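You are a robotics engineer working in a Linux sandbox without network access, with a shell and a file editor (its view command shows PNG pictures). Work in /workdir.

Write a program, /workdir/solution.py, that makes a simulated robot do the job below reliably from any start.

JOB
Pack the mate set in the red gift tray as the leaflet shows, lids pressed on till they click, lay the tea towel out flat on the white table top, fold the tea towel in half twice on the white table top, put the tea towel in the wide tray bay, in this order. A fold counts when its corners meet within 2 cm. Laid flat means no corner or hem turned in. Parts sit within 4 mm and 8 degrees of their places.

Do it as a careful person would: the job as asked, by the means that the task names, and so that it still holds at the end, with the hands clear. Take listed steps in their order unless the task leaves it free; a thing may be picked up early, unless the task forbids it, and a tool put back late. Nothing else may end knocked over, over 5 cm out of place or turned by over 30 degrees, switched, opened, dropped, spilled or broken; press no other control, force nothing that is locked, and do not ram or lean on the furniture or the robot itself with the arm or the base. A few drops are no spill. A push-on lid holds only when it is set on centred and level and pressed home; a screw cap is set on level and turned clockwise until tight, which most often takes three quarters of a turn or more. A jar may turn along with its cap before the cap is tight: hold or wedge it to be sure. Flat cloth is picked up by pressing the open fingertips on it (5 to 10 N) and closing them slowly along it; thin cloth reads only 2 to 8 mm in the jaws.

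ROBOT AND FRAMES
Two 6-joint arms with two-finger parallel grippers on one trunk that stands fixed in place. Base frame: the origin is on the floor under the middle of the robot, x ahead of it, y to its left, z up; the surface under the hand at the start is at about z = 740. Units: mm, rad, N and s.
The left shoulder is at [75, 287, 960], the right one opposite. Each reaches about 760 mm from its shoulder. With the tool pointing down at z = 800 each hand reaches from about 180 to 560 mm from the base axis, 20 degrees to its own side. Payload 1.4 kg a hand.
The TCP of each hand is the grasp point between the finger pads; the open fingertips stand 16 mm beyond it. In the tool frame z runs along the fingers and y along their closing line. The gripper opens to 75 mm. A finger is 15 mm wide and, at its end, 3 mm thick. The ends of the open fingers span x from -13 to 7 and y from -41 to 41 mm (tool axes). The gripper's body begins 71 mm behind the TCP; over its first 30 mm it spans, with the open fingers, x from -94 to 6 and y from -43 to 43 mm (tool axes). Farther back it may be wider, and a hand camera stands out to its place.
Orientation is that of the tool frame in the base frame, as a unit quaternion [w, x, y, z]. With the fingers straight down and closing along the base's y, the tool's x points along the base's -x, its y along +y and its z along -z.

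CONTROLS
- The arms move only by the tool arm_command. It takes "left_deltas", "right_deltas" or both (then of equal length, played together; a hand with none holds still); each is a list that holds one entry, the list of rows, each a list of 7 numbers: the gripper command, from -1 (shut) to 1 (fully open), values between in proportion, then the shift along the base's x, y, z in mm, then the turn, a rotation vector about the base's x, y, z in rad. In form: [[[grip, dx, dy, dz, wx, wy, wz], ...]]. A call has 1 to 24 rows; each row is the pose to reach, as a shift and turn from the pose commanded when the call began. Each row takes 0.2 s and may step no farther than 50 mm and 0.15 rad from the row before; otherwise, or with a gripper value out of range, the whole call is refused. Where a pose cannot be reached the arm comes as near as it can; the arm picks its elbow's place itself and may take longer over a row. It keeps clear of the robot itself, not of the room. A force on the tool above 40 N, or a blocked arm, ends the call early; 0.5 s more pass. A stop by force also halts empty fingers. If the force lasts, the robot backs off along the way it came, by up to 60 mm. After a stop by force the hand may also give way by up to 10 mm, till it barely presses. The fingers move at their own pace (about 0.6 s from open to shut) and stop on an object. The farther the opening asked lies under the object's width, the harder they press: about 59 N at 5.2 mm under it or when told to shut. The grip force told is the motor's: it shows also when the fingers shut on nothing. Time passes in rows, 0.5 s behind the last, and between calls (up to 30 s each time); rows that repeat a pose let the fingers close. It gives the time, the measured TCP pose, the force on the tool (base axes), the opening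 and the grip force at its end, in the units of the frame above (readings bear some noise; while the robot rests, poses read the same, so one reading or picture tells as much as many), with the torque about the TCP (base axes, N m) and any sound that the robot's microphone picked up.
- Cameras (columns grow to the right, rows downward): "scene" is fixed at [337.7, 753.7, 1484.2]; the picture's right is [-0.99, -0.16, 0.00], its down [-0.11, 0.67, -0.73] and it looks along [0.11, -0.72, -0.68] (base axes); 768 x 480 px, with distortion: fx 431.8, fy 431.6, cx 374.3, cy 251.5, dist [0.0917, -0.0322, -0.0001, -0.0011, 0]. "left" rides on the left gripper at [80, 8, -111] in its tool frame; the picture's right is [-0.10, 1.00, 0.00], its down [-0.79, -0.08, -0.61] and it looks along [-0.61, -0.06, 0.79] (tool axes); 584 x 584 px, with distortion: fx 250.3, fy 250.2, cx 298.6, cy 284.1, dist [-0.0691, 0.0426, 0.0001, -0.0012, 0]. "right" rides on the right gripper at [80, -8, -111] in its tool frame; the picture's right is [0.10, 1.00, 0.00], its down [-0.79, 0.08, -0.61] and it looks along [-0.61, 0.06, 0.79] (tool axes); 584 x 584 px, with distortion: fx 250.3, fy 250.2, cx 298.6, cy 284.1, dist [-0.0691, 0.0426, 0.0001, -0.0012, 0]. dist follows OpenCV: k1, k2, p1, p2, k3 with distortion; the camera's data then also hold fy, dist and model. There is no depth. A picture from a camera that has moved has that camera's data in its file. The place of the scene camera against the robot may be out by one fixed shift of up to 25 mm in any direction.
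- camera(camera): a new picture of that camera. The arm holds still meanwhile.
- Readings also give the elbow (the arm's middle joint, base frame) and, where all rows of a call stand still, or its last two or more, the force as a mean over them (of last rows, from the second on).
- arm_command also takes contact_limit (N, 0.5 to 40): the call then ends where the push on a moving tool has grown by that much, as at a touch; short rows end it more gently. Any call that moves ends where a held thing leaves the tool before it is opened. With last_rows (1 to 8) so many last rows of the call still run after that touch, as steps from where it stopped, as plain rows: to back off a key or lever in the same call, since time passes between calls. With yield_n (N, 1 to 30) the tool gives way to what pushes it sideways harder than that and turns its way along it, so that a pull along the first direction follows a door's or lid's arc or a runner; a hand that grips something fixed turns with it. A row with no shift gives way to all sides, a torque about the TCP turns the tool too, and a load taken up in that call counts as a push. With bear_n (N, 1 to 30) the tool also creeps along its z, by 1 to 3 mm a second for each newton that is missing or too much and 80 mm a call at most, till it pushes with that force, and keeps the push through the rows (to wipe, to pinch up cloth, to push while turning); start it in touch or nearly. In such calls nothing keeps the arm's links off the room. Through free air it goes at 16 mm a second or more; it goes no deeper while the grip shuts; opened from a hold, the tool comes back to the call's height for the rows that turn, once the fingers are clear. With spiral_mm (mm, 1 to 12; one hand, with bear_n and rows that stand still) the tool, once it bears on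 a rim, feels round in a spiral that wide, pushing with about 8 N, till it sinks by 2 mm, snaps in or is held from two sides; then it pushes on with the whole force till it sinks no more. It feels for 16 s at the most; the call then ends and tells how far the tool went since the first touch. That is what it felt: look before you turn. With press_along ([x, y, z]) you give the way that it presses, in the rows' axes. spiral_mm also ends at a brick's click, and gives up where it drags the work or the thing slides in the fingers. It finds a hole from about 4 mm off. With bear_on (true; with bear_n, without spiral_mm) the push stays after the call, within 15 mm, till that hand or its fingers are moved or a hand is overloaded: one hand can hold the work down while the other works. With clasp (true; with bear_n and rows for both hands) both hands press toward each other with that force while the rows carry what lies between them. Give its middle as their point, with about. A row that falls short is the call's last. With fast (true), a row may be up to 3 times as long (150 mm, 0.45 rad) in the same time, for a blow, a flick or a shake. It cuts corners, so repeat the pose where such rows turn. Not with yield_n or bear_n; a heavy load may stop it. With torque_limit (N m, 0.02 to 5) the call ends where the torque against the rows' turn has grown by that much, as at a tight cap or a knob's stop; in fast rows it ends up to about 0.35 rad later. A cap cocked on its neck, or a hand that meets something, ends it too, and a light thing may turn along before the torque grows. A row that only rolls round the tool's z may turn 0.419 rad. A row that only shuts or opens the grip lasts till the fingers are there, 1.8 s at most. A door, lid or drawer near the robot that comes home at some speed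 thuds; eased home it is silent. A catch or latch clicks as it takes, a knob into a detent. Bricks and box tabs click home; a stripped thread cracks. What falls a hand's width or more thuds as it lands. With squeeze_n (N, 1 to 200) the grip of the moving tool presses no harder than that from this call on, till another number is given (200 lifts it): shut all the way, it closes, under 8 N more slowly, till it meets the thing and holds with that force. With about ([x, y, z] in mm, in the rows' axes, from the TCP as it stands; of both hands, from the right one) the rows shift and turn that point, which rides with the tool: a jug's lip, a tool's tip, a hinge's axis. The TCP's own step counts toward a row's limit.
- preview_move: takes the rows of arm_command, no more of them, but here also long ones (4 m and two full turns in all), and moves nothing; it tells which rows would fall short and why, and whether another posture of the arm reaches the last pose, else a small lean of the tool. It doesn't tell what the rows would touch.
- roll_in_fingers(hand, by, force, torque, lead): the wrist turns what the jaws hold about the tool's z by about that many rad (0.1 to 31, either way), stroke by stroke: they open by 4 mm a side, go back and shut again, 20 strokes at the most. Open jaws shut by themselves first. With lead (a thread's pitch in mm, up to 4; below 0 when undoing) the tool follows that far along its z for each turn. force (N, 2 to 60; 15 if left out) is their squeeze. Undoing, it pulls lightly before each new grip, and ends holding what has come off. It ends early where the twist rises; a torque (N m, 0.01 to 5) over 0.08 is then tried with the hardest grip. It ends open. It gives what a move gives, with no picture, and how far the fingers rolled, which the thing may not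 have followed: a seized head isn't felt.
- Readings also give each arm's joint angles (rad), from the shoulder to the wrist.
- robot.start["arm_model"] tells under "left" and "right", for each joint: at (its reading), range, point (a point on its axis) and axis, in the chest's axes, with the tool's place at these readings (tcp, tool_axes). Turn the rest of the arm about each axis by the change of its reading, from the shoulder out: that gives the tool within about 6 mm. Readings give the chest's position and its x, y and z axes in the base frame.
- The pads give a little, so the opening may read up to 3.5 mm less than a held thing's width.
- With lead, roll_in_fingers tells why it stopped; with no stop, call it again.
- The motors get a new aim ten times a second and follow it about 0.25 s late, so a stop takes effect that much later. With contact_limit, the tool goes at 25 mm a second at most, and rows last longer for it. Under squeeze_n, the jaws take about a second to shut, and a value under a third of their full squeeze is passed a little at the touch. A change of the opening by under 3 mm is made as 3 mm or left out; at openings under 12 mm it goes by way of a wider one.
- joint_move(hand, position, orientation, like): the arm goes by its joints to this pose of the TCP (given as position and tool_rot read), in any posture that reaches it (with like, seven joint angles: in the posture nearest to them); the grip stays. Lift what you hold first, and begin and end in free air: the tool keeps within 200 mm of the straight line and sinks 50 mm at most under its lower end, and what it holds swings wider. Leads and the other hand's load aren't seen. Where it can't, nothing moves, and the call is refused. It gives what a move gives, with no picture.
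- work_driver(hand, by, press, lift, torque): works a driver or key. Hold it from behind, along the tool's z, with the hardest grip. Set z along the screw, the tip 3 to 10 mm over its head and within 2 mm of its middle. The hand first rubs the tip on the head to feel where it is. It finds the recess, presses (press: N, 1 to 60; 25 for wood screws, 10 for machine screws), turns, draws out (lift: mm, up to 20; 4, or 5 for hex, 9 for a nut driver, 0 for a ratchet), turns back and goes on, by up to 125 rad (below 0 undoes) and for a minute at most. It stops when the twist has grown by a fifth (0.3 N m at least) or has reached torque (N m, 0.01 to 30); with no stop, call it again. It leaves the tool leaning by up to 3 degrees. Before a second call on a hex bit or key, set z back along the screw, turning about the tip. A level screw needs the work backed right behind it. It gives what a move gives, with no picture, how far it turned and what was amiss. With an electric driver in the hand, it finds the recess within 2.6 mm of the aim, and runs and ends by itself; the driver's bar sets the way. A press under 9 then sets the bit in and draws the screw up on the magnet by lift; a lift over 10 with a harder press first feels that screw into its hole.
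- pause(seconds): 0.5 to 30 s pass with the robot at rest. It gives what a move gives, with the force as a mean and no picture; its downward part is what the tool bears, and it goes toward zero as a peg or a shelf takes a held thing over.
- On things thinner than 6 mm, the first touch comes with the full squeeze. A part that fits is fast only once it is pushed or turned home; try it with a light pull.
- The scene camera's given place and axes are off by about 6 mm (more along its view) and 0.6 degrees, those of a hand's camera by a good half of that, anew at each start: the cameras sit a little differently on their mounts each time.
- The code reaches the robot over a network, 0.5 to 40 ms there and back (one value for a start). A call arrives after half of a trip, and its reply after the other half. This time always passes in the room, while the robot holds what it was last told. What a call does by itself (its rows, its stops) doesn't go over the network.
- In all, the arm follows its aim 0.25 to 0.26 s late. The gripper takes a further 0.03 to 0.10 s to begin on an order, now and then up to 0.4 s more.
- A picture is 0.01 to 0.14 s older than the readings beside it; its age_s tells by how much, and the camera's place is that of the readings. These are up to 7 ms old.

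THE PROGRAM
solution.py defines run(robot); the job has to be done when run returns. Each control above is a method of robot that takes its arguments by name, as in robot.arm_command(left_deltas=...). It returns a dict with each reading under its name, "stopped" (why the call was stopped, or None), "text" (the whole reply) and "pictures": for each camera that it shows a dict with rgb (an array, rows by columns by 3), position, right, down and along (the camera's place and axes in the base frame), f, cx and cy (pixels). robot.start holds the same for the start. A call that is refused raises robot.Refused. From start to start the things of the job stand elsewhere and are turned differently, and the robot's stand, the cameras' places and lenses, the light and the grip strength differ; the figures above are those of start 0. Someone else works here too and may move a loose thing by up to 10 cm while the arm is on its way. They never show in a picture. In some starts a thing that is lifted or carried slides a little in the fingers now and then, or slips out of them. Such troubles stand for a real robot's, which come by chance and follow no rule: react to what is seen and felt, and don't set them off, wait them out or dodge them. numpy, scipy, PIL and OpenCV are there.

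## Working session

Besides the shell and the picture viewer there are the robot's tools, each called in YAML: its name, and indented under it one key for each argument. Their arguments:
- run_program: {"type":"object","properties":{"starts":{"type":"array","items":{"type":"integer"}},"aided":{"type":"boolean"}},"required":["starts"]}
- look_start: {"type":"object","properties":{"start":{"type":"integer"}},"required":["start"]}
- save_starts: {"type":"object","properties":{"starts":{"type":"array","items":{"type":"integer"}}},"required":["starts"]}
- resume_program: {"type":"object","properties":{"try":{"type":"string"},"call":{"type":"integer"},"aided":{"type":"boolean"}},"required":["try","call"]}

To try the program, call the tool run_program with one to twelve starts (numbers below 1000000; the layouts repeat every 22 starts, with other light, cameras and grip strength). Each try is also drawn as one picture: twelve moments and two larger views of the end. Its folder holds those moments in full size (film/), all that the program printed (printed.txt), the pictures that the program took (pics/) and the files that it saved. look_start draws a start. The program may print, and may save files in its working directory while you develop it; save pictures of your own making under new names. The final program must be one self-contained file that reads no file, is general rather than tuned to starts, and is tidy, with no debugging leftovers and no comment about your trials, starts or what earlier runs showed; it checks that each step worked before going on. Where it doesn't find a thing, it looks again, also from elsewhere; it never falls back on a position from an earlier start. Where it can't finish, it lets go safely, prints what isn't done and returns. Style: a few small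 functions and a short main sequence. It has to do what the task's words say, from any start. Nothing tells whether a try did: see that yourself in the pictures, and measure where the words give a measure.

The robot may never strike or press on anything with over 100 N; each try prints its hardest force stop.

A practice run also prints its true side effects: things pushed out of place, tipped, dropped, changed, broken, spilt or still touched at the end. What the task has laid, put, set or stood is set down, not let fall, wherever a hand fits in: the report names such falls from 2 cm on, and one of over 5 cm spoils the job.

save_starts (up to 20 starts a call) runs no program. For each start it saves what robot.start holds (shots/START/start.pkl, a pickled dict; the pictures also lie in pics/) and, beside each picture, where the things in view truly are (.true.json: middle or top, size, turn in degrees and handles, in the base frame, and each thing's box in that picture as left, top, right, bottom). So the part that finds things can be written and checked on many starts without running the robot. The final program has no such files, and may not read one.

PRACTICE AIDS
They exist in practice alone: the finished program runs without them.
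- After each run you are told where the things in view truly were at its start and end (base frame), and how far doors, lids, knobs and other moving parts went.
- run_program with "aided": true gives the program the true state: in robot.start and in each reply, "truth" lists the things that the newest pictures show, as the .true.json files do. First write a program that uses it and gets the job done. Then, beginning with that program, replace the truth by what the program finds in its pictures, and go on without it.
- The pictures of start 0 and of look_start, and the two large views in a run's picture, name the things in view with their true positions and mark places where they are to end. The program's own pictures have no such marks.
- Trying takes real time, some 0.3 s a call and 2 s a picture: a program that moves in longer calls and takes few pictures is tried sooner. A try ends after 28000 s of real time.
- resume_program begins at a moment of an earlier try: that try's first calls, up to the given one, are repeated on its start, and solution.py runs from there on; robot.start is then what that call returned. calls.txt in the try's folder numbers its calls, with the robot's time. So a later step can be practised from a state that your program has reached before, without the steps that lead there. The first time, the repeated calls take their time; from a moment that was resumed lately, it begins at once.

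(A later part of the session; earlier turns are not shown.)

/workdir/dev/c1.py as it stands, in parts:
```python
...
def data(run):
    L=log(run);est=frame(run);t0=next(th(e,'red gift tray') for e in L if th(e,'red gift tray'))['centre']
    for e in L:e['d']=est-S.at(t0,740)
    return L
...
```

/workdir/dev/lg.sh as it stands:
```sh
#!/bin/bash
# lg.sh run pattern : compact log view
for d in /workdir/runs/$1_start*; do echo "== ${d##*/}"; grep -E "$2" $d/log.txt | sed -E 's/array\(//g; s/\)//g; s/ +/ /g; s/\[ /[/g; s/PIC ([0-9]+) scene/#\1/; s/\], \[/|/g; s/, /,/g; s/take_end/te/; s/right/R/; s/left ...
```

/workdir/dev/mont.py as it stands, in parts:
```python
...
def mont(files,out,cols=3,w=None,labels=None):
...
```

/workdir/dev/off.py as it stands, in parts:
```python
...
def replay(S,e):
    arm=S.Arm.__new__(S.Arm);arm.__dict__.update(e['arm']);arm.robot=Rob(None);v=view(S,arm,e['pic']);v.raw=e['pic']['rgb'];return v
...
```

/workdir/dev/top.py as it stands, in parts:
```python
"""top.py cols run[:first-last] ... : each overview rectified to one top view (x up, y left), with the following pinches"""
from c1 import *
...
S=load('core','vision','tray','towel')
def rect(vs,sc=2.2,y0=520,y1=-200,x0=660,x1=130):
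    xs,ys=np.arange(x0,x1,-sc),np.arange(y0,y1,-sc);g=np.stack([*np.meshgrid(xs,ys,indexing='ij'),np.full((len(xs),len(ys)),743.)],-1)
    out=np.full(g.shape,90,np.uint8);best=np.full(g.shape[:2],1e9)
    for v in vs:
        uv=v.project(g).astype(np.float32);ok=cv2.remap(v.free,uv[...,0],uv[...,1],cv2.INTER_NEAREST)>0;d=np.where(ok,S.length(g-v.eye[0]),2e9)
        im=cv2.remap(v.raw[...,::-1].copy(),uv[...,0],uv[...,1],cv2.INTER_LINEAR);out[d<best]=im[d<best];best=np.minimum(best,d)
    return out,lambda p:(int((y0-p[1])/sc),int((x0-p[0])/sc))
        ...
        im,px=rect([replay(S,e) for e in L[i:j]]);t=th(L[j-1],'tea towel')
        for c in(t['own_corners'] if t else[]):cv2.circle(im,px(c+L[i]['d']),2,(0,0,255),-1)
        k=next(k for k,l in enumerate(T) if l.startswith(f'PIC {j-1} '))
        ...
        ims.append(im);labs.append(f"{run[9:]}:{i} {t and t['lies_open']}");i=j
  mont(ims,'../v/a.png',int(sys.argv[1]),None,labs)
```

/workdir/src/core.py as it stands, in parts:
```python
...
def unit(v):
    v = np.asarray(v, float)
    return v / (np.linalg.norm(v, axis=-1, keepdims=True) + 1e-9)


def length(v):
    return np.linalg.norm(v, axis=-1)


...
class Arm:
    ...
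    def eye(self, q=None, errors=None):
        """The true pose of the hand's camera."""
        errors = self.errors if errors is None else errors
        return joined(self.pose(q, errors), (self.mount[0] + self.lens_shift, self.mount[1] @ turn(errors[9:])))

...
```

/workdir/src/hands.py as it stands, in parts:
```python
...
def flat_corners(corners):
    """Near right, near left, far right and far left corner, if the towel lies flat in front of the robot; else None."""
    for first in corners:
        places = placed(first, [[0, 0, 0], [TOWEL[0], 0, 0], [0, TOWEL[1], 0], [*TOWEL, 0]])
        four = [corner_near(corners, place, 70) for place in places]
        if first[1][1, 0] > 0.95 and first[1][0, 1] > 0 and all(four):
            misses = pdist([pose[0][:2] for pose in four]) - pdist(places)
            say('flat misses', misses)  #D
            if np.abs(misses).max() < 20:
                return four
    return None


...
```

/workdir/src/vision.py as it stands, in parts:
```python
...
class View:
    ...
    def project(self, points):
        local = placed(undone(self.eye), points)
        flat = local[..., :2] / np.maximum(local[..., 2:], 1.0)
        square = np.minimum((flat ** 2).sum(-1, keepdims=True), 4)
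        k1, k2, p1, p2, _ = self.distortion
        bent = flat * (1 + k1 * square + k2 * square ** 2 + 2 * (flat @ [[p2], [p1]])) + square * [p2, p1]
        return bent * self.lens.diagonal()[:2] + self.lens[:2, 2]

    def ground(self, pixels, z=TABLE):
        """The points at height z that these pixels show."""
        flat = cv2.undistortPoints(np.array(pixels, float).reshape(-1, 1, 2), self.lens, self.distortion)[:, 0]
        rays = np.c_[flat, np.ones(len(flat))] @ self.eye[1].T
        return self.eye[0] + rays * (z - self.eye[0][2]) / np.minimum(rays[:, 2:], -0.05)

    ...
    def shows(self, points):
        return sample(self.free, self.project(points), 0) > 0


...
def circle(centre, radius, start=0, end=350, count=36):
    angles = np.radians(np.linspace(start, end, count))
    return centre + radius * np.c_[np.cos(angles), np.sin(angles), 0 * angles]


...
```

run_program:
  starts: [0,1,2,3,4,5,6,7,8,10,11,12]
  aided: true

```text
start 0: the program ran to its end; ended at 333 s after 200 calls; force stops 2, the hardest at 40 N; side effects: none; picture: runs/018_start0/film.png
truly, at the start (base frame, mm): green yerba tin middle [650.0, -295.0, 789.0], turned -90.0 degrees; pink sugar tin middle [650.0, -375.0, 789.0], turned -90.0 degrees; orange coffee tin middle [650.0, -215.0, 789.0], turned -90.0 degrees; wooden mate cup middle [675.0, -500.0, 785.0], turned 43.0 degrees; steel drinking straw middle [567.0, -509.0, 770.0], turned -90.0 degrees; green tin lid middle [568.0, -215.0, 754.0], turned -90.0 degrees; pink tin lid middle [568.0, -295.0, 754.0], turned -90.0 degrees; orange tin lid middle [568.0, -375.0, 754.0], turned -90.0 degrees; tea towel middle [382.0, 142.0, 766.0], its own corners [[357.0, 121.0, 741.0], [512.0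, 183.0, 741.0], [450.0, 93.0, 749.0], [258.0, 61.0, 741.0]], 17% lying open; white table top top [570.0, -90.0, 740.0], turned -90.0 degrees; wide tray bay top [360.0, -301.0, 745.0], turned -90.0 degrees; red gift tray middle [360.0, -390.0, 757.0], turned -90.0 degrees; mate set board middle [610.0, -390.0, 758.0], turned -90.0 degrees
truly, at the end (base frame, mm): green yerba tin middle [650.0, -295.0, 789.0], turned -90.0 degrees; pink sugar tin middle [650.0, -375.0, 789.0], turned -90.0 degrees; orange coffee tin middle [650.0, -215.0, 789.0], turned -90.0 degrees; wooden mate cup middle [675.0, -500.0, 785.0], turned 43.0 degrees; steel drinking straw middle [567.0, -509.0, 770.0], turned -90.0 degrees; green tin lid middle [568.0, -215.0, 754.0], turned -90.0 degrees; pink tin lid middle [568.0, -295.0, 754.0], turned -90.0 degrees; orange tin lid middle [568.0, -375.0, 754.0], turned -90.0 degrees; tea towel middle [344.0, 117.0, 743.0], its own corners [[438.0, 265.0, 741.0], [555.0, -83.0, 741.0], [209.0, -141.0, 741.0], [170.0, 323.0, 741.0]], 88% lying open; white table top top [570.0, -90.0, 740.0], turned -90.0 degrees; wide tray bay top [360.0, -301.0, 745.0], turned -90.0 degrees; red gift tray middle [360.0, -390.0, 757.0], turned -90.0 degrees; mate set board middle [610.0, -390.0, 758.0], turned -90.0 degrees
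ne('flat')
  File "solution.py", line 904, in spread
    raise Trouble("the towel does not lie flat")
<run_path>.Trouble: the towel does not lie flat

start 1: the program ran to its end; ended at 403 s after 229 calls; force stops 0; side effects: none; picture: runs/018_start1/film.png
truly, at the start (base frame, mm): green yerba tin middle [655.0, -244.0, 787.0], turned -5.0 degrees; pink sugar tin middle [600.0, -325.0, 789.0], turned -90.0 degrees; orange coffee tin middle [634.0, -424.0, 789.0], turned -105.0 degrees; wooden mate cup middle [594.0, -520.0, 785.0], turned 111.0 degrees; steel drinking straw middle [517.0, -459.0, 770.0], turned -90.0 degrees; green tin lid middle [518.0, -165.0, 754.0], turned -90.0 degrees; pink tin lid middle [518.0, -245.0, 754.0], turned -90.0 degrees; orange tin lid middle [518.0, -325.0, 754.0], turned -90.0 degrees; tea towel middle [335.0, 210.0, 766.0], its own corners [[324.0, 186.0, 741.0], [463.0, 234.0, 741.0], [404.0, 150.0, 759.0], [213.0, 160.0, 741.0]], 16% lying open; white table top top [520.0, -40.0, 740.0], turned -90.0 degrees; wide tray bay top [310.0, -251.0, 745.0], turned -90.0 degrees; red gift tray middle [310.0, -340.0, 757.0], turned -90.0 degrees; mate set board middle [560.0, -340.0, 758.0], turned -90.0 degrees
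truly, at the end (base frame, mm): green yerba tin middle [655.0, -244.0, 787.0], turned -5.0 degrees; pink sugar tin middle [600.0, -325.0, 789.0], turned -90.0 degrees; orange coffee tin middle [634.0, -424.0, 789.0], turned -105.0 degrees; wooden mate cup middle [594.0, -520.0, 785.0], turned 111.0 degrees; steel drinking straw middle [517.0, -459.0, 770.0], turned -90.0 degrees; green tin lid middle [518.0, -165.0, 754.0], turned -90.0 degrees; pink tin lid middle [518.0, -245.0, 754.0], turned -90.0 degrees; orange tin lid middle [518.0, -325.0, 754.0], turned -90.0 degrees; tea towel middle [547.0, 135.0, 753.0], its own corners [[528.0, 332.0, 743.0], [419.0, 8.0, 741.0], [534.0, -108.0, 755.0], [430.0, 189.0, 741.0]], 31% lying open; white table top top [520.0, -40.0, 740.0], turned -90.0 degrees; wide tray bay top [310.0, -251.0, 745.0], turned -90.0 degrees; red gift tray middle [310.0, -340.0, 757.0], turned -90.0 degrees; mate set board middle [560.0, -340.0, 758.0], turned -90.0 degrees
ne('flat')
  File "solution.py", line 904, in spread
    raise Trouble("the towel does not lie flat")
<run_path>.Trouble: the towel does not lie flat

start 2: the program ran to its end; ended at 473 s after 259 calls; force stops 1, the hardest at 40 N; side effects: none; picture: runs/018_start2/film.png
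truly, at the start (base frame, mm): green yerba tin middle [600.0, -245.0, 789.0], turned -90.0 degrees; pink sugar tin middle [617.0, -336.0, 789.0], turned -146.0 degrees; orange coffee tin middle [602.0, -134.0, 789.0], turned 124.0 degrees; wooden mate cup middle [633.0, -499.0, 785.0], turned -156.0 degrees; steel drinking straw middle [518.0, -459.0, 770.0], turned -90.0 degrees; green tin lid middle [518.0, -165.0, 754.0], turned -90.0 degrees; pink tin lid middle [518.0, -245.0, 754.0], turned -90.0 degrees; orange tin lid middle [518.0, -325.0, 754.0], turned -90.0 degrees; tea towel middle [377.0, 155.0, 764.0], its own corners [[360.0, 144.0, 741.0], [520.0, 132.0, 741.0], [421.0, 77.0, 741.0], [236.0, 141.0, 741.0]], 18% lying open; white table top top [520.0, -40.0, 740.0], turned -90.0 degrees; wide tray bay top [310.0, -251.0, 745.0], turned -90.0 degrees; red gift tray middle [310.0, -340.0, 757.0], turned -90.0 degrees; mate set board middle [560.0, -340.0, 758.0], turned -90.0 degrees; mate set leaflet middle [736.0, 167.0, 873.0], turned -82.0 degrees
truly, at the end (base frame, mm): green yerba tin middle [600.0, -245.0, 789.0], turned -90.0 degrees; pink sugar tin middle [617.0, -336.0, 789.0], turned -146.0 degrees; orange coffee tin middle [603.0, -134.0, 789.0], turned 122.0 degrees; wooden mate cup middle [633.0, -499.0, 785.0], turned -156.0 degrees; steel drinking straw middle [518.0, -459.0, 770.0], turned -90.0 degrees; green tin lid middle [518.0, -165.0, 754.0], turned -90.0 degrees; pink tin lid middle [518.0, -245.0, 754.0], turned -90.0 degrees; orange tin lid middle [518.0, -325.0, 754.0], turned -90.0 degrees; tea towel middle [369.0, 99.0, 758.0], its own corners [[434.0, 177.0, 741.0], [401.0, 163.0, 743.0], [409.0, 42.0, 741.0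], [379.0, 262.0, 746.0]], 20% lying open; white table top top [520.0, -40.0, 740.0], turned -90.0 degrees; wide tray bay top [310.0, -251.0, 745.0], turned -90.0 degrees; red gift tray middle [310.0, -340.0, 757.0], turned -90.0 degrees; mate set board middle [560.0, -340.0, 758.0], turned -90.0 degrees

start 3: the program ran to its end; ended at 440 s after 246 calls; force stops 0; side effects: none; picture: runs/018_start3/film.png
truly, at the start (base frame, mm): green yerba tin middle [656.0, -364.0, 787.0], turned 65.0 degrees; pink sugar tin middle [577.0, -576.0, 789.0], turned 74.0 degrees; orange coffee tin middle [618.0, -161.0, 787.0], turned 132.0 degrees; wooden mate cup middle [600.0, -465.0, 785.0], turned -90.0 degrees; steel drinking straw middle [517.0, -510.0, 770.0], turned -90.0 degrees; green tin lid middle [518.0, -215.0, 754.0], turned -90.0 degrees; pink tin lid middle [518.0, -295.0, 754.0], turned -90.0 degrees; orange tin lid middle [518.0, -375.0, 754.0], turned -90.0 degrees; tea towel middle [360.0, 95.0, 769.0], its own corners [[335.0, 73.0, 741.0], [496.0, 90.0, 741.0], [413.0, 27.0, 782.0], [222.0, 47.0, 741.0]], 17% lying open; white table top top [520.0, -90.0, 740.0], turned -90.0 degrees; wide tray bay top [310.0, -301.0, 745.0], turned -90.0 degrees; red gift tray middle [310.0, -390.0, 757.0], turned -90.0 degrees; mate set board middle [560.0, -390.0, 758.0], turned -90.0 degrees
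truly, at the end (base frame, mm): green yerba tin middle [656.0, -364.0, 787.0], turned 65.0 degrees; pink sugar tin middle [577.0, -576.0, 789.0], turned 74.0 degrees; orange coffee tin middle [618.0, -161.0, 787.0], turned 133.0 degrees; wooden mate cup middle [600.0, -465.0, 785.0], turned -90.0 degrees; steel drinking straw middle [517.0, -510.0, 770.0], turned -90.0 degrees; green tin lid middle [518.0, -215.0, 754.0], turned -90.0 degrees; pink tin lid middle [518.0, -295.0, 754.0], turned -90.0 degrees; orange tin lid middle [518.0, -375.0, 754.0], turned -90.0 degrees; tea towel middle [542.0, 103.0, 748.0], its own corners [[489.0, 262.0, 743.0], [383.0, -45.0, 741.0], [544.0, -111.0, 759.0], [502.0, 237.0, 745.0]], 45% lying open; white table top top [520.0, -90.0, 740.0], turned -90.0 degrees; wide tray bay top [310.0, -301.0, 745.0], turned -90.0 degrees; red gift tray middle [310.0, -390.0, 757.0], turned -90.0 degrees; mate set board middle [560.0, -390.0, 758.0], turned -90.0 degrees
ne('flat')
  File "solution.py", line 904, in spread
    raise Trouble("the towel does not lie flat")
<run_path>.Trouble: the towel does not lie flat

start 4: the program ran to its end; ended at 447 s after 252 calls; force stops 0; side effects: none; picture: runs/018_start4/film.png
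truly, at the start (base frame, mm): green yerba tin middle [592.0, -232.0, 789.0], turned -16.0 degrees; pink sugar tin middle [566.0, -465.0, 789.0], turned 86.0 degrees; orange coffee tin middle [628.0, -91.0, 789.0], turned 49.0 degrees; wooden mate cup middle [636.0, -323.0, 785.0], turned -68.0 degrees; steel drinking straw middle [515.0, -420.0, 770.0], turned -90.0 degrees; green tin lid middle [516.0, -125.0, 754.0], turned -90.0 degrees; pink tin lid middle [516.0, -205.0, 754.0], turned -90.0 degrees; orange tin lid middle [516.0, -285.0, 754.0], turned -90.0 degrees; tea towel middle [365.0, 202.0, 764.0], its own corners [[334.0, 200.0, 741.0], [498.0, 203.0, 741.0], [412.0, 131.0, 741.0], [206.0, 194.0, 741.0]], 19% lying open; white table top top [520.0, 10.0, 740.0], turned -90.0 degrees; wide tray bay top [310.0, -201.0, 745.0], turned -90.0 degrees; red gift tray middle [310.0, -290.0, 757.0], turned -90.0 degrees; mate set board middle [558.0, -300.0, 758.0], turned -90.0 degrees; mate set leaflet middle [697.0, 200.0, 873.0], turned -76.0 degrees
truly, at the end (base frame, mm): green yerba tin middle [592.0, -232.0, 789.0], turned -16.0 degrees; pink sugar tin middle [566.0, -465.0, 789.0], turned 86.0 degrees; orange coffee tin middle [628.0, -91.0, 789.0], turned 49.0 degrees; wooden mate cup middle [636.0, -323.0, 785.0], turned -68.0 degrees; steel drinking straw middle [515.0, -420.0, 770.0], turned -90.0 degrees; green tin lid middle [516.0, -125.0, 754.0], turned -90.0 degrees; pink tin lid middle [516.0, -205.0, 754.0], turned -90.0 degrees; orange tin lid middle [516.0, -285.0, 754.0], turned -90.0 degrees; tea towel middle [382.0, -118.0, 764.0], its own corners [[485.0, 19.0, 742.0], [290.0, -174.0, 746.0], [373.0, -200.0, 746.0], [513.0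, 62.0, 752.0]], 30% lying open; white table top top [520.0, 10.0, 740.0], turned -90.0 degrees; wide tray bay top [310.0, -201.0, 745.0], turned -90.0 degrees; red gift tray middle [310.0, -290.0, 757.0], turned -90.0 degrees; mate set board middle [558.0, -300.0, 758.0], turned -90.0 degrees

start 5: the program ran to its end; ended at 377 s after 202 calls; force stops 0; side effects: none; picture: runs/018_start5/film.png
truly, at the start (base frame, mm): green yerba tin middle [632.0, -253.0, 789.0], turned -157.0 degrees; pink sugar tin middle [595.0, -361.0, 789.0], turned -1.0 degrees; orange coffee tin middle [600.0, -169.0, 789.0], turned -90.0 degrees; wooden mate cup middle [570.0, -456.0, 785.0], turned -109.0 degrees; steel drinking straw middle [516.0, -464.0, 770.0], turned -90.0 degrees; green tin lid middle [518.0, -169.0, 754.0], turned -90.0 degrees; pink tin lid middle [517.0, -249.0, 754.0], turned -90.0 degrees; orange tin lid middle [517.0, -329.0, 754.0], turned -90.0 degrees; tea towel middle [332.0, 164.0, 763.0], its own corners [[307.0, 150.0, 741.0], [471.0, 162.0, 741.0], [387.0, 92.0, 770.0], [204.0, 137.0, 741.0]], 18% lying open; white table top top [520.0, -40.0, 740.0], turned -90.0 degrees; wide tray bay top [310.0, -251.0, 745.0], turned -90.0 degrees; red gift tray middle [310.0, -340.0, 757.0], turned -90.0 degrees; mate set board middle [559.0, -344.0, 758.0], turned -90.0 degrees
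truly, at the end (base frame, mm): green yerba tin middle [632.0, -253.0, 789.0], turned -157.0 degrees; pink sugar tin middle [595.0, -361.0, 789.0], turned -1.0 degrees; orange coffee tin middle [600.0, -169.0, 789.0], turned -90.0 degrees; wooden mate cup middle [570.0, -456.0, 785.0], turned -109.0 degrees; steel drinking straw middle [516.0, -464.0, 770.0], turned -90.0 degrees; green tin lid middle [518.0, -169.0, 754.0], turned -90.0 degrees; pink tin lid middle [517.0, -249.0, 754.0], turned -90.0 degrees; orange tin lid middle [517.0, -329.0, 754.0], turned -90.0 degrees; tea towel middle [512.0, 182.0, 746.0], its own corners [[599.0, 418.0, 741.0], [439.0, 105.0, 746.0], [585.0, -64.0, 741.0], [314.0, 290.0, 747.0]], 53% lying open; white table top top [520.0, -40.0, 740.0], turned -90.0 degrees; wide tray bay top [310.0, -251.0, 745.0], turned -90.0 degrees; red gift tray middle [310.0, -340.0, 757.0], turned -90.0 degrees; mate set board middle [559.0, -344.0, 758.0], turned -90.0 degrees
ne('flat')
  File "solution.py", line 904, in spread
    raise Trouble("the towel does not lie flat")
<run_path>.Trouble: the towel does not lie flat

start 6: the program ran to its end; ended at 141 s after 67 calls; force stops 0; side effects: mate towel is still touched; picture: runs/018_start6/film.png
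truly, at the start (base frame, mm): green yerba tin middle [600.0, -245.0, 789.0], turned -90.0 degrees; pink sugar tin middle [632.0, -364.0, 789.0], turned 147.0 degrees; orange coffee tin middle [600.0, -165.0, 789.0], turned -90.0 degrees; wooden mate cup middle [637.0, -480.0, 785.0], turned -118.0 degrees; steel drinking straw middle [518.0, -459.0, 770.0], turned -90.0 degrees; green tin lid middle [518.0, -165.0, 754.0], turned -90.0 degrees; pink tin lid middle [518.0, -245.0, 754.0], turned -90.0 degrees; orange tin lid middle [518.0, -325.0, 754.0], turned -90.0 degrees; tea towel middle [408.0, 182.0, 765.0], its own corners [[392.0, 166.0, 741.0], [545.0, 198.0, 741.0], [468.0, 118.0, 756.0], [273.0, 133.0, 741.0]], 18% lying open; white table top top [520.0, -40.0, 740.0], turned -90.0 degrees; wide tray bay top [310.0, -251.0, 745.0], turned -90.0 degrees; red gift tray middle [310.0, -340.0, 757.0], turned -90.0 degrees; mate set board middle [560.0, -340.0, 758.0], turned -90.0 degrees
truly, at the end (base frame, mm): green yerba tin middle [600.0, -245.0, 789.0], turned -90.0 degrees; pink sugar tin middle [632.0, -364.0, 789.0], turned 147.0 degrees; orange coffee tin middle [600.0, -165.0, 789.0], turned -90.0 degrees; wooden mate cup middle [637.0, -480.0, 785.0], turned -118.0 degrees; steel drinking straw middle [518.0, -459.0, 770.0], turned -90.0 degrees; green tin lid middle [518.0, -165.0, 754.0], turned -90.0 degrees; pink tin lid middle [518.0, -245.0, 754.0], turned -90.0 degrees; orange tin lid middle [518.0, -325.0, 754.0], turned -90.0 degrees; tea towel middle [261.0, 16.0, 750.0], its own corners [[489.0, 61.0, 741.0], [359.0, -49.0, 741.0], [139.0, -35.0, 778.0], [208.0, 208.0, 749.0]], 42% lying open; white table top top [520.0,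 -40.0, 740.0], turned -90.0 degrees; wide tray bay top [310.0, -251.0, 745.0], turned -90.0 degrees; red gift tray middle [310.0, -340.0, 757.0], turned -90.0 degrees
 in leaned
    raise Trouble(f"the {self.name} hand cannot reach {np.round(point)}")
<run_path>.Trouble: the right hand cannot reach [193.  -1. 803.]

start 7: the program ran to its end; ended at 460 s after 289 calls; force stops 0; side effects: none; picture: runs/018_start7/film.png
truly, at the start (base frame, mm): green yerba tin middle [653.0, -193.0, 787.0], turned 25.0 degrees; pink sugar tin middle [600.0, -275.0, 789.0], turned -90.0 degrees; orange coffee tin middle [618.0, -63.0, 787.0], turned 147.0 degrees; wooden mate cup middle [575.0, -405.0, 785.0], turned 17.0 degrees; steel drinking straw middle [517.0, -410.0, 770.0], turned -90.0 degrees; green tin lid middle [518.0, -115.0, 754.0], turned -90.0 degrees; pink tin lid middle [518.0, -195.0, 754.0], turned -90.0 degrees; orange tin lid middle [518.0, -275.0, 754.0], turned -90.0 degrees; tea towel middle [388.0, 191.0, 763.0], its own corners [[368.0, 174.0, 741.0], [525.0, 175.0, 741.0], [434.0, 114.0, 749.0], [222.0, 211.0, 742.0]], 19% lying open; white table top top [520.0, 10.0, 740.0], turned -90.0 degrees; wide tray bay top [310.0, -201.0, 745.0], turned -90.0 degrees; red gift tray middle [310.0, -290.0, 757.0], turned -90.0 degrees; mate set board middle [560.0, -290.0, 758.0], turned -90.0 degrees
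truly, at the end (base frame, mm): green yerba tin middle [653.0, -193.0, 787.0], turned 25.0 degrees; pink sugar tin middle [600.0, -275.0, 789.0], turned -90.0 degrees; orange coffee tin middle [618.0, -63.0, 787.0], turned 147.0 degrees; wooden mate cup middle [575.0, -405.0, 785.0], turned 17.0 degrees; steel drinking straw middle [517.0, -410.0, 770.0], turned -90.0 degrees; green tin lid middle [518.0, -115.0, 754.0], turned -90.0 degrees; pink tin lid middle [518.0, -195.0, 754.0], turned -90.0 degrees; orange tin lid middle [518.0, -275.0, 754.0], turned -90.0 degrees; tea towel middle [438.0, 75.0, 758.0], its own corners [[541.0, 24.0, 742.0], [444.0, -24.0, 741.0], [365.0, -40.0, 750.0], [536.0, 135.0, 741.0]], 24% lying open; white table top top [520.0, 10.0, 740.0], turned -90.0 degrees; wide tray bay top [310.0, -201.0, 745.0], turned -90.0 degrees; red gift tray middle [310.0, -290.0, 757.0], turned -90.0 degrees; mate set board middle [560.0, -290.0, 758.0], turned -90.0 degrees
ne('flat')
  File "solution.py", line 904, in spread
    raise Trouble("the towel does not lie flat")
<run_path>.Trouble: the towel does not lie flat

start 8: the program ran to its end; ended at 474 s after 256 calls; force stops 1, the hardest at 40 N; side effects: none; picture: runs/018_start8/film.png
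truly, at the start (base frame, mm): green yerba tin middle [600.0, -295.0, 789.0], turned -90.0 degrees; pink sugar tin middle [652.0, -375.0, 787.0], turned 88.0 degrees; orange coffee tin middle [633.0, -177.0, 789.0], turned 21.0 degrees; wooden mate cup middle [585.0, -514.0, 785.0], turned 179.0 degrees; steel drinking straw middle [517.0, -509.0, 770.0], turned -90.0 degrees; green tin lid middle [511.0, -178.0, 754.0], turned 0.0 degrees; pink tin lid middle [518.0, -295.0, 754.0], turned -90.0 degrees; orange tin lid middle [518.0, -375.0, 754.0], turned -90.0 degrees; tea towel middle [377.0, 111.0, 766.0], its own corners [[368.0, 85.0, 741.0], [513.0, 118.0, 741.0], [435.0, 43.0, 762.0], [239.0, 62.0, 741.0]], 17% lying open; white table top top [520.0, -90.0, 740.0], turned -90.0 degrees; wide tray bay top [310.0, -301.0, 745.0], turned -90.0 degrees; red gift tray middle [310.0, -390.0, 757.0], turned -90.0 degrees; mate set board middle [560.0, -390.0, 758.0], turned -90.0 degrees
truly, at the end (base frame, mm): green yerba tin middle [600.0, -295.0, 789.0], turned -90.0 degrees; pink sugar tin middle [652.0, -375.0, 787.0], turned 88.0 degrees; orange coffee tin middle [630.0, -167.0, 788.0], turned 31.0 degrees; wooden mate cup middle [585.0, -514.0, 785.0], turned 179.0 degrees; steel drinking straw middle [517.0, -510.0, 770.0], turned -90.0 degrees; green tin lid middle [511.0, -178.0, 754.0], turned 0.0 degrees; pink tin lid middle [518.0, -295.0, 754.0], turned -90.0 degrees; orange tin lid middle [518.0, -375.0, 754.0], turned -90.0 degrees; tea towel middle [307.0, -316.0, 760.0], its own corners [[186.0, -287.0, 758.0], [251.0, -263.0, 746.0], [201.0, -289.0, 746.0], [186.0, -305.0, 765.0]], 21% lying open; white table top top [520.0, -90.0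, 740.0], turned -90.0 degrees; wide tray bay top [310.0, -301.0, 745.0], turned -90.0 degrees; red gift tray middle [310.0, -390.0, 757.0], turned -90.0 degrees; mate set board middle [560.0, -390.0, 758.0], turned -90.0 degrees

start 10: the program ran to its end; ended at 426 s after 234 calls; force stops 0; side effects: none; picture: runs/018_start10/film.png
truly, at the start (base frame, mm): green yerba tin middle [600.0, -295.0, 789.0], turned -90.0 degrees; pink sugar tin middle [632.0, -442.0, 789.0], turned 76.0 degrees; orange coffee tin middle [624.0, -193.0, 789.0], turned 11.0 degrees; wooden mate cup middle [653.0, -540.0, 783.0], turned -80.0 degrees; steel drinking straw middle [517.0, -509.0, 770.0], turned -90.0 degrees; green tin lid middle [518.0, -215.0, 754.0], turned -90.0 degrees; pink tin lid middle [518.0, -295.0, 754.0], turned -90.0 degrees; orange tin lid middle [518.0, -375.0, 754.0], turned -90.0 degrees; tea towel middle [400.0, 82.0, 764.0], its own corners [[393.0, 62.0, 741.0], [519.0, 151.0, 741.0], [489.0, 43.0, 741.0], [286.0, 1.0, 741.0]], 18% lying open; white table top top [520.0, -90.0, 740.0], turned -90.0 degrees; wide tray bay top [310.0, -301.0, 745.0], turned -90.0 degrees; red gift tray middle [310.0, -390.0, 757.0], turned -90.0 degrees; mate set leaflet middle [693.0, 92.0, 873.0], turned -104.0 degrees; mate set board middle [560.0, -390.0, 758.0], turned -90.0 degrees
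truly, at the end (base frame, mm): green yerba tin middle [600.0, -295.0, 789.0], turned -90.0 degrees; pink sugar tin middle [632.0, -442.0, 789.0], turned 76.0 degrees; orange coffee tin middle [624.0, -193.0, 789.0], turned 11.0 degrees; wooden mate cup middle [653.0, -540.0, 783.0], turned -80.0 degrees; steel drinking straw middle [517.0, -510.0, 770.0], turned -90.0 degrees; green tin lid middle [518.0, -215.0, 754.0], turned -90.0 degrees; pink tin lid middle [518.0, -295.0, 754.0], turned -90.0 degrees; orange tin lid middle [518.0, -375.0, 754.0], turned -90.0 degrees; tea towel middle [451.0, -46.0, 754.0], its own corners [[446.0, 4.0, 741.0], [564.0, 26.0, 764.0], [453.0, -204.0, 741.0], [282.0, 4.0, 741.0]], 34% lying open; white table top top [520.0, -90.0, 740.0], turned -90.0 degrees; wide tray bay top [304.0, -299.0, 745.0], turned -89.0 degrees; red gift tray middle [306.0, -388.0, 757.0], turned -89.0 degrees; mate set board middle [560.0, -390.0, 758.0], turned -90.0 degrees
ne('flat')
  File "solution.py", line 904, in spread
    raise Trouble("the towel does not lie flat")
<run_path>.Trouble: the towel does not lie flat

start 11: the program ran to its end; ended at 336 s after 183 calls; force stops 0; side effects: none; picture: runs/018_start11/film.png
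truly, at the start (base frame, mm): green yerba tin middle [595.0, -453.0, 789.0], turned -136.0 degrees; pink sugar tin middle [600.0, -275.0, 789.0], turned -90.0 degrees; orange coffee tin middle [618.0, -90.0, 789.0], turned 9.0 degrees; wooden mate cup middle [600.0, -365.0, 785.0], turned -90.0 degrees; steel drinking straw middle [517.0, -409.0, 770.0], turned -90.0 degrees; green tin lid middle [518.0, -115.0, 754.0], turned -90.0 degrees; pink tin lid middle [548.0, -199.0, 754.0], turned 1.0 degrees; orange tin lid middle [637.0, -188.0, 754.0], turned 23.0 degrees; tea towel middle [351.0, 199.0, 766.0], its own corners [[323.0, 185.0, 741.0], [486.0, 197.0, 741.0], [399.0, 121.0, 755.0], [180.0, 215.0, 741.0]], 19% lying open; white table top top [520.0, 10.0, 740.0], turned -90.0 degrees; wide tray bay top [310.0, -201.0, 745.0], turned -90.0 degrees; red gift tray middle [310.0, -290.0, 757.0], turned -90.0 degrees; mate set board middle [560.0, -290.0, 758.0], turned -90.0 degrees
truly, at the end (base frame, mm): green yerba tin middle [595.0, -453.0, 789.0], turned -136.0 degrees; pink sugar tin middle [600.0, -275.0, 789.0], turned -90.0 degrees; orange coffee tin middle [617.0, -90.0, 789.0], turned 10.0 degrees; wooden mate cup middle [600.0, -365.0, 785.0], turned -90.0 degrees; steel drinking straw middle [517.0, -410.0, 770.0], turned -90.0 degrees; green tin lid middle [518.0, -115.0, 754.0], turned -90.0 degrees; pink tin lid middle [548.0, -199.0, 754.0], turned 1.0 degrees; orange tin lid middle [637.0, -188.0, 754.0], turned 23.0 degrees; tea towel middle [416.0, 201.0, 743.0], its own corners [[577.0, 433.0, 741.0], [583.0, 37.0, 744.0], [261.0, -31.0, 753.0], [235.0, 428.0, 741.0]], 89% lying open; white table top top [520.0, 10.0, 740.0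], turned -90.0 degrees; wide tray bay top [310.0, -201.0, 745.0], turned -90.0 degrees; red gift tray middle [310.0, -290.0, 757.0], turned -90.0 degrees; mate set board middle [560.0, -290.0, 758.0], turned -90.0 degrees
ne('flat')
  File "solution.py", line 904, in spread
    raise Trouble("the towel does not lie flat")
<run_path>.Trouble: the towel does not lie flat

start 12: the program ran to its end; ended at 364 s after 199 calls; force stops 0; side effects: none; picture: runs/018_start12/film.png
truly, at the start (base frame, mm): green yerba tin middle [600.0, -295.0, 789.0], turned -90.0 degrees; pink sugar tin middle [600.0, -375.0, 789.0], turned -90.0 degrees; orange coffee tin middle [600.0, -215.0, 789.0], turned -90.0 degrees; wooden mate cup middle [656.0, -498.0, 783.0], turned -96.0 degrees; steel drinking straw middle [518.0, -509.0, 770.0], turned -90.0 degrees; green tin lid middle [516.0, -168.0, 753.0], turned 18.0 degrees; pink tin lid middle [518.0, -295.0, 754.0], turned -90.0 degrees; orange tin lid middle [518.0, -375.0, 754.0], turned -90.0 degrees; tea towel middle [409.0, 132.0, 764.0], its own corners [[399.0, 112.0, 741.0], [532.0, 190.0, 741.0], [489.0, 76.0, 741.0], [299.0, 53.0, 741.0]], 18% lying open; white table top top [520.0, -90.0, 740.0], turned -90.0 degrees; wide tray bay top [310.0, -301.0, 745.0], turned -90.0 degrees; red gift tray middle [310.0, -390.0, 757.0], turned -90.0 degrees; mate set board middle [560.0, -390.0, 758.0], turned -90.0 degrees
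truly, at the end (base frame, mm): green yerba tin middle [600.0, -295.0, 789.0], turned -90.0 degrees; pink sugar tin middle [600.0, -375.0, 789.0], turned -90.0 degrees; orange coffee tin middle [600.0, -215.0, 789.0], turned -90.0 degrees; wooden mate cup middle [656.0, -498.0, 783.0], turned -96.0 degrees; steel drinking straw middle [518.0, -509.0, 770.0], turned -90.0 degrees; green tin lid middle [516.0, -168.0, 753.0], turned 18.0 degrees; pink tin lid middle [518.0, -295.0, 754.0], turned -90.0 degrees; orange tin lid middle [518.0, -375.0, 754.0], turned -90.0 degrees; tea towel middle [453.0, 86.0, 748.0], its own corners [[530.0, 320.0, 741.0], [529.0, -129.0, 751.0], [362.0, -134.0, 741.0], [407.0, 259.0, 741.0]], 51% lying open; white table top top [520.0, -90.0, 740.0], turned -90.0 degrees; wide tray bay top [310.0, -301.0, 745.0], turned -90.0 degrees; red gift tray middle [310.0, -390.0, 757.0], turned -90.0 degrees; mate set board middle [560.0, -390.0, 758.0], turned -90.0 degrees
ne('flat')
  File "solution.py", line 904, in spread
    raise Trouble("the towel does not lie flat")
<run_path>.Trouble: the towel does not lie flat
```

```bash
cd /workdir/dev; python3 top.py 6 018_start{0,2,4,6,8,11}:0-42; ./lg.sh 018 "^(variant|held|flat m|RESULT [fb]|MID)" | sed -E "s/variant \{'shut': (.).*4\};/V\1 /; s/held //g; s/flat misses/\n  F/g" | cut -c1-330
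```

```text
== 018_start0
V0 
  F [-298. -484. -233. -240. -300. -270.] [741. 741. 749.] 0.17;[(13.3,7.1];[(3.1,20.5];
  F [-229. -392. -232. -146. -264. -158.] [741. 742. 741. 758.] 0.27;[(2.7,13.9];[(24.8,0.0];[(35.0,0.1];[(37.1,0.0];
  F [-178. -376. -222. -174. -193. -133.] [741. 745. 741.] 0.28;[(3.7,5.9];[(3.1,12.5];
  F [-82. -398. -122. -33. -53. -55.] [741. 741. 741.] 0.58;[(2.7,20.9];[(2.7,12.2];
  F [-98. -115. -75. 2. -22. 1.] [741. 741. 741.] 0.88;
== 018_start1
V4 
  F [-318. -494. -235. -246. -321. -274.] [741. 741. 759.] 0.16;[(13.4,8.4];[(11.9,6.9];
  F [-226. -380. -311. -121. -375. -260.] [741. 742. 741. 789.] 0.22;[(4.2,0.3];[(3.7,1.0];[(4.2,2.5];[(10.6,0.1];[(26.0,0.1];[(31.9,0.0];
  F [-244. -393. -251. -175. -441. -276.] [741. 741. 741. 789.] 0.22;[(3.5,2.1];[(3.3,1.1];[(3.3,2.5];
  F [-229. -303. -189. -235. -492. -285.] [750. 741. 758.] 0.24;[(4.8,7.6];[(4.2,4.7];
  F [-123. -141. -176. -186. -400. -150.] [743. 741. 755.] 0.31;
== 018_start10
V4 
  F [-311. -484. -226. -237. -304. -258.] [741. 741. 741.] 0.18;[(13.2,12.7];[(19.1,0.0];[(35.1,0.0];[(34.0,0.2];
  F [-310. -482. -220. -173. -297. -297.] [741. 741. 741.] 0.22;[(5.4,12.2];[(3.3,0.8];[(3.3,0.9];[(3.8,0.6];
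  F [-332. -473. -192. -140. -296. -291.] [741. 741. 741.] 0.28;[(10.4,9.1];[(3.5,1.5];[(3.3,1.0];[(4.0,1.2];
  F [-360. -373. -195. -92. -324. -214.] [741. 763. 741.] 0.35;[(3.8,1.4];[(4.3,0.3];[(4.4,0.2];
  F [-345. -373. -185. -94. -299. -196.] [741. 764. 741.] 0.34;
== 018_start11
V0 
  F [-302. -482. -203. -233. -275. -227.] [741. 741. 755.] 0.19;[(3.3,12.6];[(2.4,27.7];
  F [-173. -128. -32. -74. -145. -85.] [741. 741. 741.] 0.61;[(2.9,13.4];[(2.1,14.3];
  F [-65. -54. -32. 3. -64. -62.] [741. 742. 758.] 0.87;[(0.0,3.2];[(14.2,9.5];[(2.6,12.4];
  F [-61. -43. -22. 0. -51. -41.] [742. 745. 750.] 0.9;[(2.4,29.8];[(2.8,6.6];
  F [-69. -20. -7. -20. -58. -5.] [741. 744. 753.] 0.89;
== 018_start12
V4 
  F [-311. -484. -233. -227. -311. -274.] [741. 741. 741.] 0.18;[(12.8,9.4];[(4.0,1.0];[(4.4,3.0];
  F [-301. -397. -247. -138. -330. -291.] [741. 741. 741.] 0.33;[(13.6,9.0];[(4.0,0.2];[(4.8,19.6];
  F [-98. -156. -324. -19. -192. -31.] [741. 753. 741.] 0.7;[(4.0,0.1];[(4.4,2.2];[(13.6,8.0];
  F [-23. -88. -155. -4. -45. -14.] [741. 751. 741.] 0.89;[(3.2,0.8];[(3.6,2.4];[(3.2,1.7];
  F [-16. -97. -212. -182. -175. -69.] [741. 751. 741.] 0.51;
== 018_start2
V0 
  F [-305. -491. -225. -236. -297. -269.] [741. 741. 741.] 0.18;[(4.2,6.6];[(2.8,12.4];
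  F [-182. -147. -19. -96. -162. -115.] [741. 741. 742.] 0.57;[(2.8,8.8];[(2.4,12.7];
  F [-32. -27. -15. 4. -4. 2.] [741. 746. 748.] 0.96;[(2.2,11.6];[(2.4,9.1];
  F [1. -4. -15. 4. -7. -6.] [741. 746. 742.] 0.97;[(1.8,32.3];[(1.8,22.2];
  F [7. 2. -8. 7. 6. 3.] [743. 741. 743.] 0.99;MID [[393.5,-57.1,742. |408.1,370.2,742. ]];[(2.4,12.8,(2.0,7.6];RESULT fold1 [0. 8. 0.] [14. 8. 2.] [-11. 475. -4.] [3. 475. -2.] 764.0;[(2.2,11.8];MID2 140 0 8 [313.6 161.9] 2.2;[(2.2,29.7];MID2 85 0 8 [368.6 161.7] 2.2;RESULT fold2 [55. -86. -5.] [-8. 121. 2.] [33. 13. -2.] [-30.
== 018_start3
V4 
  F [-303. -491. -233. -245. -304. -273.] [741. 741. 782.] 0.17;[(4.3,16.1];[(4.1,0.1];[(35.3,0.0];[(36.0,0.0];
  F [-303. -486. -215. -215. -287. -253.] [741. 741. 751.] 0.18;[(4.1,1.4];[(4.3,2.4];[(3.6,0.5];[(3.1,1.1];[(4.1,1.2];
  F [-308. -393. -226. -204. -303. -196.] [741. 741. 749.] 0.31;[(4.1,0.6];[(4.3,2.0];[(4.1,0.6];[(3.6,1.1];[(4.3,1.6];
  F [-107. -225. -313. -200. -260. -142.] [741. 741. 741. 750.] 0.29;[(4.3,2.4];[(13.7,8.9];
  F [-140. -204. -321. -175. -275. -114.] [743. 741. 759.] 0.45;
== 018_start4
V0 
  F [-301. -477. -221. -237. -289. -250.] [741. 741. 741.] 0.19;[(3.4,12.4];[(2.4,23.5];
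  F [-206. -125. -48. -58. -188. -101.] [741. 741. 764.] 0.61;[(2.6,8.9];[(2.2,23.3];
  F [5. -1. -50. 8. -35. -16.] [741. 745. 741.] 0.95;[(2.4,26.3];[(2.9,11.4];
  F [9. -1. -20. -36. -27. -3.] [741. 744. 741.] 0.94;[(2.4,11.4];[(2.4,26.3];
  F [6. 9. -32. -4. -21. 6.] [741. 741. 741.] 0.96;MID [[399.,-25.,742.|433.7,415.1,742. ]];[(2.4,16.8,(2.4,11.5];RESULT fold1 [-73. 34. -15.] [6. 34. 4.] [-53. 471. -4.] [26. 471. 15.] 765.0;[(11.8,0.2];MID2 120 0 14 [326.4 219.8] 11.8;RESULT fold2 [-73. 34. -15.] [6. 34. 4.] [-53. 471. -4.] [26. 471. 15.] 765.0;[(12.2,10.1];MI
== 018_start5
V4 
  F [-301. -483. -245. -240. -313. -277.] [741. 741. 770.] 0.18;[(13.2,9.6];[(4.0,0.0];[(10.0,8.4];
  F [-198. -211. -79. -115. -265. -258.] [743. 741. 741.] 0.53;[(3.8,0.2];[(3.2,1.1];[(4.4,0.4];
  F [-181. -206. -79. -111. -251. -252.] [743. 745. 741.] 0.57;[(6.8,8.7];[(3.6,0.6];[(3.8,0.2];[(4.0,2.3];
  F [-181. -178. -167. -229. -445. -224.] [749. 741. 741.] 0.3;[(6.0,11.1];[(4.6,6.5];
  F [-113. -99. -37. -126. -358. -19.] [741. 746. 741.] 0.53;
== 018_start6
V0 
  F [-309. -492. -226. -238. -302. -269.] [741. 741. 756.] 0.18;[(8.3,7.7];[(3.2,8.3];
  F [-285. -233. -30. -150. -259. -179.] [741. 741. 808.] 0.45;[(4.5,12.6];
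== 018_start7
V4 
  F [-308. -492. -198. -239. -276. -232.] [741. 741. 749.] 0.19;[(7.0,12.2];[(4.3,0.6];[(3.5,0.6];[(2.4,47.0];
  F [-249. -348. -157. -332. -256. -128.] [741. 741. 784.] 0.22;[(4.1,1.6];[(4.9,0.3];[(3.5,1.6];
  F [-185. -262. -224. -256. -262. -143.] [741. 741. 754.] 0.24;[(4.9,6.3];[(31.6,0.2];[(27.3,0.1];[(0.5,0.1];
  F [-260. -321. -247. -257. -330. -190.] [741. 741. 748.] 0.22;[(4.3,1.3];[(5.1,1.2];[(4.3,3.1];[(23.0,0.1];[(27.8,0.0];[(26.2,0.0];
  F [-357. -394. -238. -268. -398. -220.] [742. 741. 750.] 0.24;
== 018_start8
V0 
  F [-316. -502. -218. -241. -302. -268.] [741. 741. 762.] 0.17;[(4.2,16.6];[(2.6,48.9];
  F [-215. -154. -13. -110. -212. -142.] [741. 749. 741.] 0.56;[(13.8,14.9];[(2.2,14.1];
  F [-21. -15. -26. -219. -255. -17.] [741. 741. 741.] 0.68;[(2.6,14.2];[(1.9,22.1];
  F [-3. -48. -22. -68. -69. -73.] [741. 756. 741.] 0.91;[(2.6,8.4];[(1.9,36.7];
  F [-1. 5. -24. -9. -39. -15.] [741. 755. 741.] 0.98;MID [[418.7,-110. ,742. |428. ,296.3,742. ]];[(2.6,14.5,(2.2,11.7];RESULT fold1 [-26. 42. -9.] [-5. 28. 19.] [-29. 462. -17.] [-8. 448. 11.] 765.0;[(2.2,20.4];MID2 140 35 8 [295. 103.1] 2.2;[(3.2,12.6];MID2 85 35 8 [349.8 107.2] 3.2;RESULT fold2 [4. 13. 5.] [-2. -34. 0.] [2. 
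```

View /workdir/v/a.png

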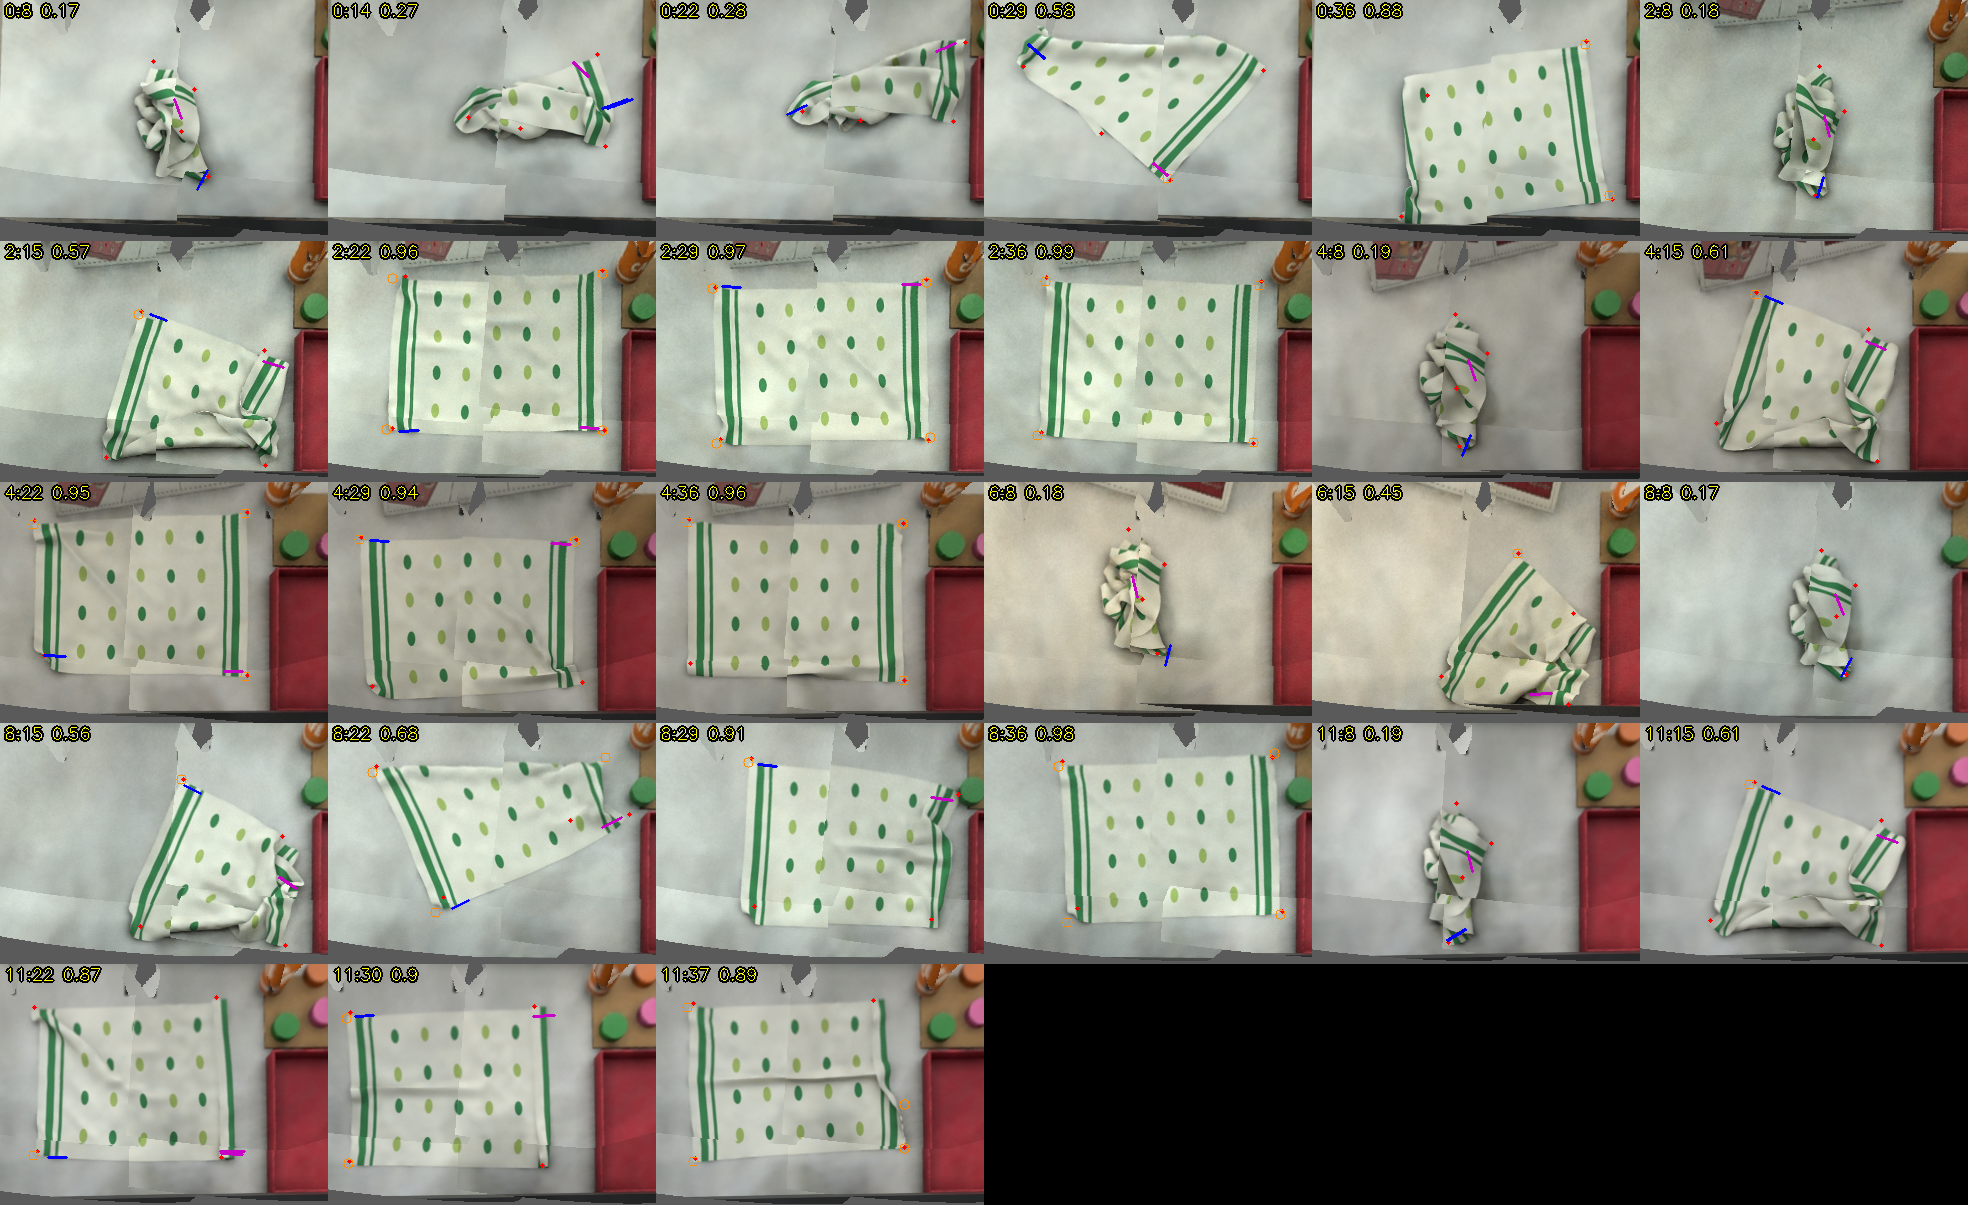

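```bash
cd /workdir/dev && cat > zk.py <<'E'
"""zk.py cols run:corner ... : nearest look at a true corner after each lay, rectified (x up)"""
from top import *
ims=[];labs=[];C={}
for a in sys.argv[2:]:
    run,k=a.split(':');L=C.setdefault(run,data(run));groups=[]
    for i,e in enumerate(L[8:],8):
        if e['cam']=='scene':continue
        if 'overview' in e['tag'] and 'overview' not in L[i-1]['tag']:groups.append([])
        groups[-1].append(i)
    for g in groups[1:]:
        t0=np.array(th(L[g[3]],'tea towel')['own_corners']);best=None
        for i in g:
            if not th(L[i],'tea towel'):continue
            t=np.array(th(L[i],'tea towel')['own_corners'])
            if S.length(t[int(k)]-t0[int(k)])>4:continue
            v=replay(S,L[i]);p=t[int(k)]+L[i]['d']*[1,1,0]
            if v.shows(S.circle(p,25,count=6)).all() and (best is None or S.length(p-v.eye[0])<best[0]):best=S.length(p-v.eye[0]),v,p,i
        if best is None or 'fold2' in L[g[0]]['tag']:continue
        _,v,p,i=best;c=p+S.unit(t0.mean(0)-p)*15;im,px=rect([v],.5,c[1]+60,c[1]-60,c[0]+60,c[0]-60);im=cv2.normalize(im,None,0,255,cv2.NORM_MINMAX)
        cv2.circle(im,px(v.ground(v.project(p),743)[0]),2,(0,0,255),-1);ims.append(im);labs.append(f"{run[9:]}:{i} z{p[2]:.0f}")
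mont(ims,'../v/a.png',int(sys.argv[1]),None,labs)
E
python3 zk.py 5 018_start4:3 018_start8:3 018_start2:3 017_start8:3
```

```text
(no output)
```

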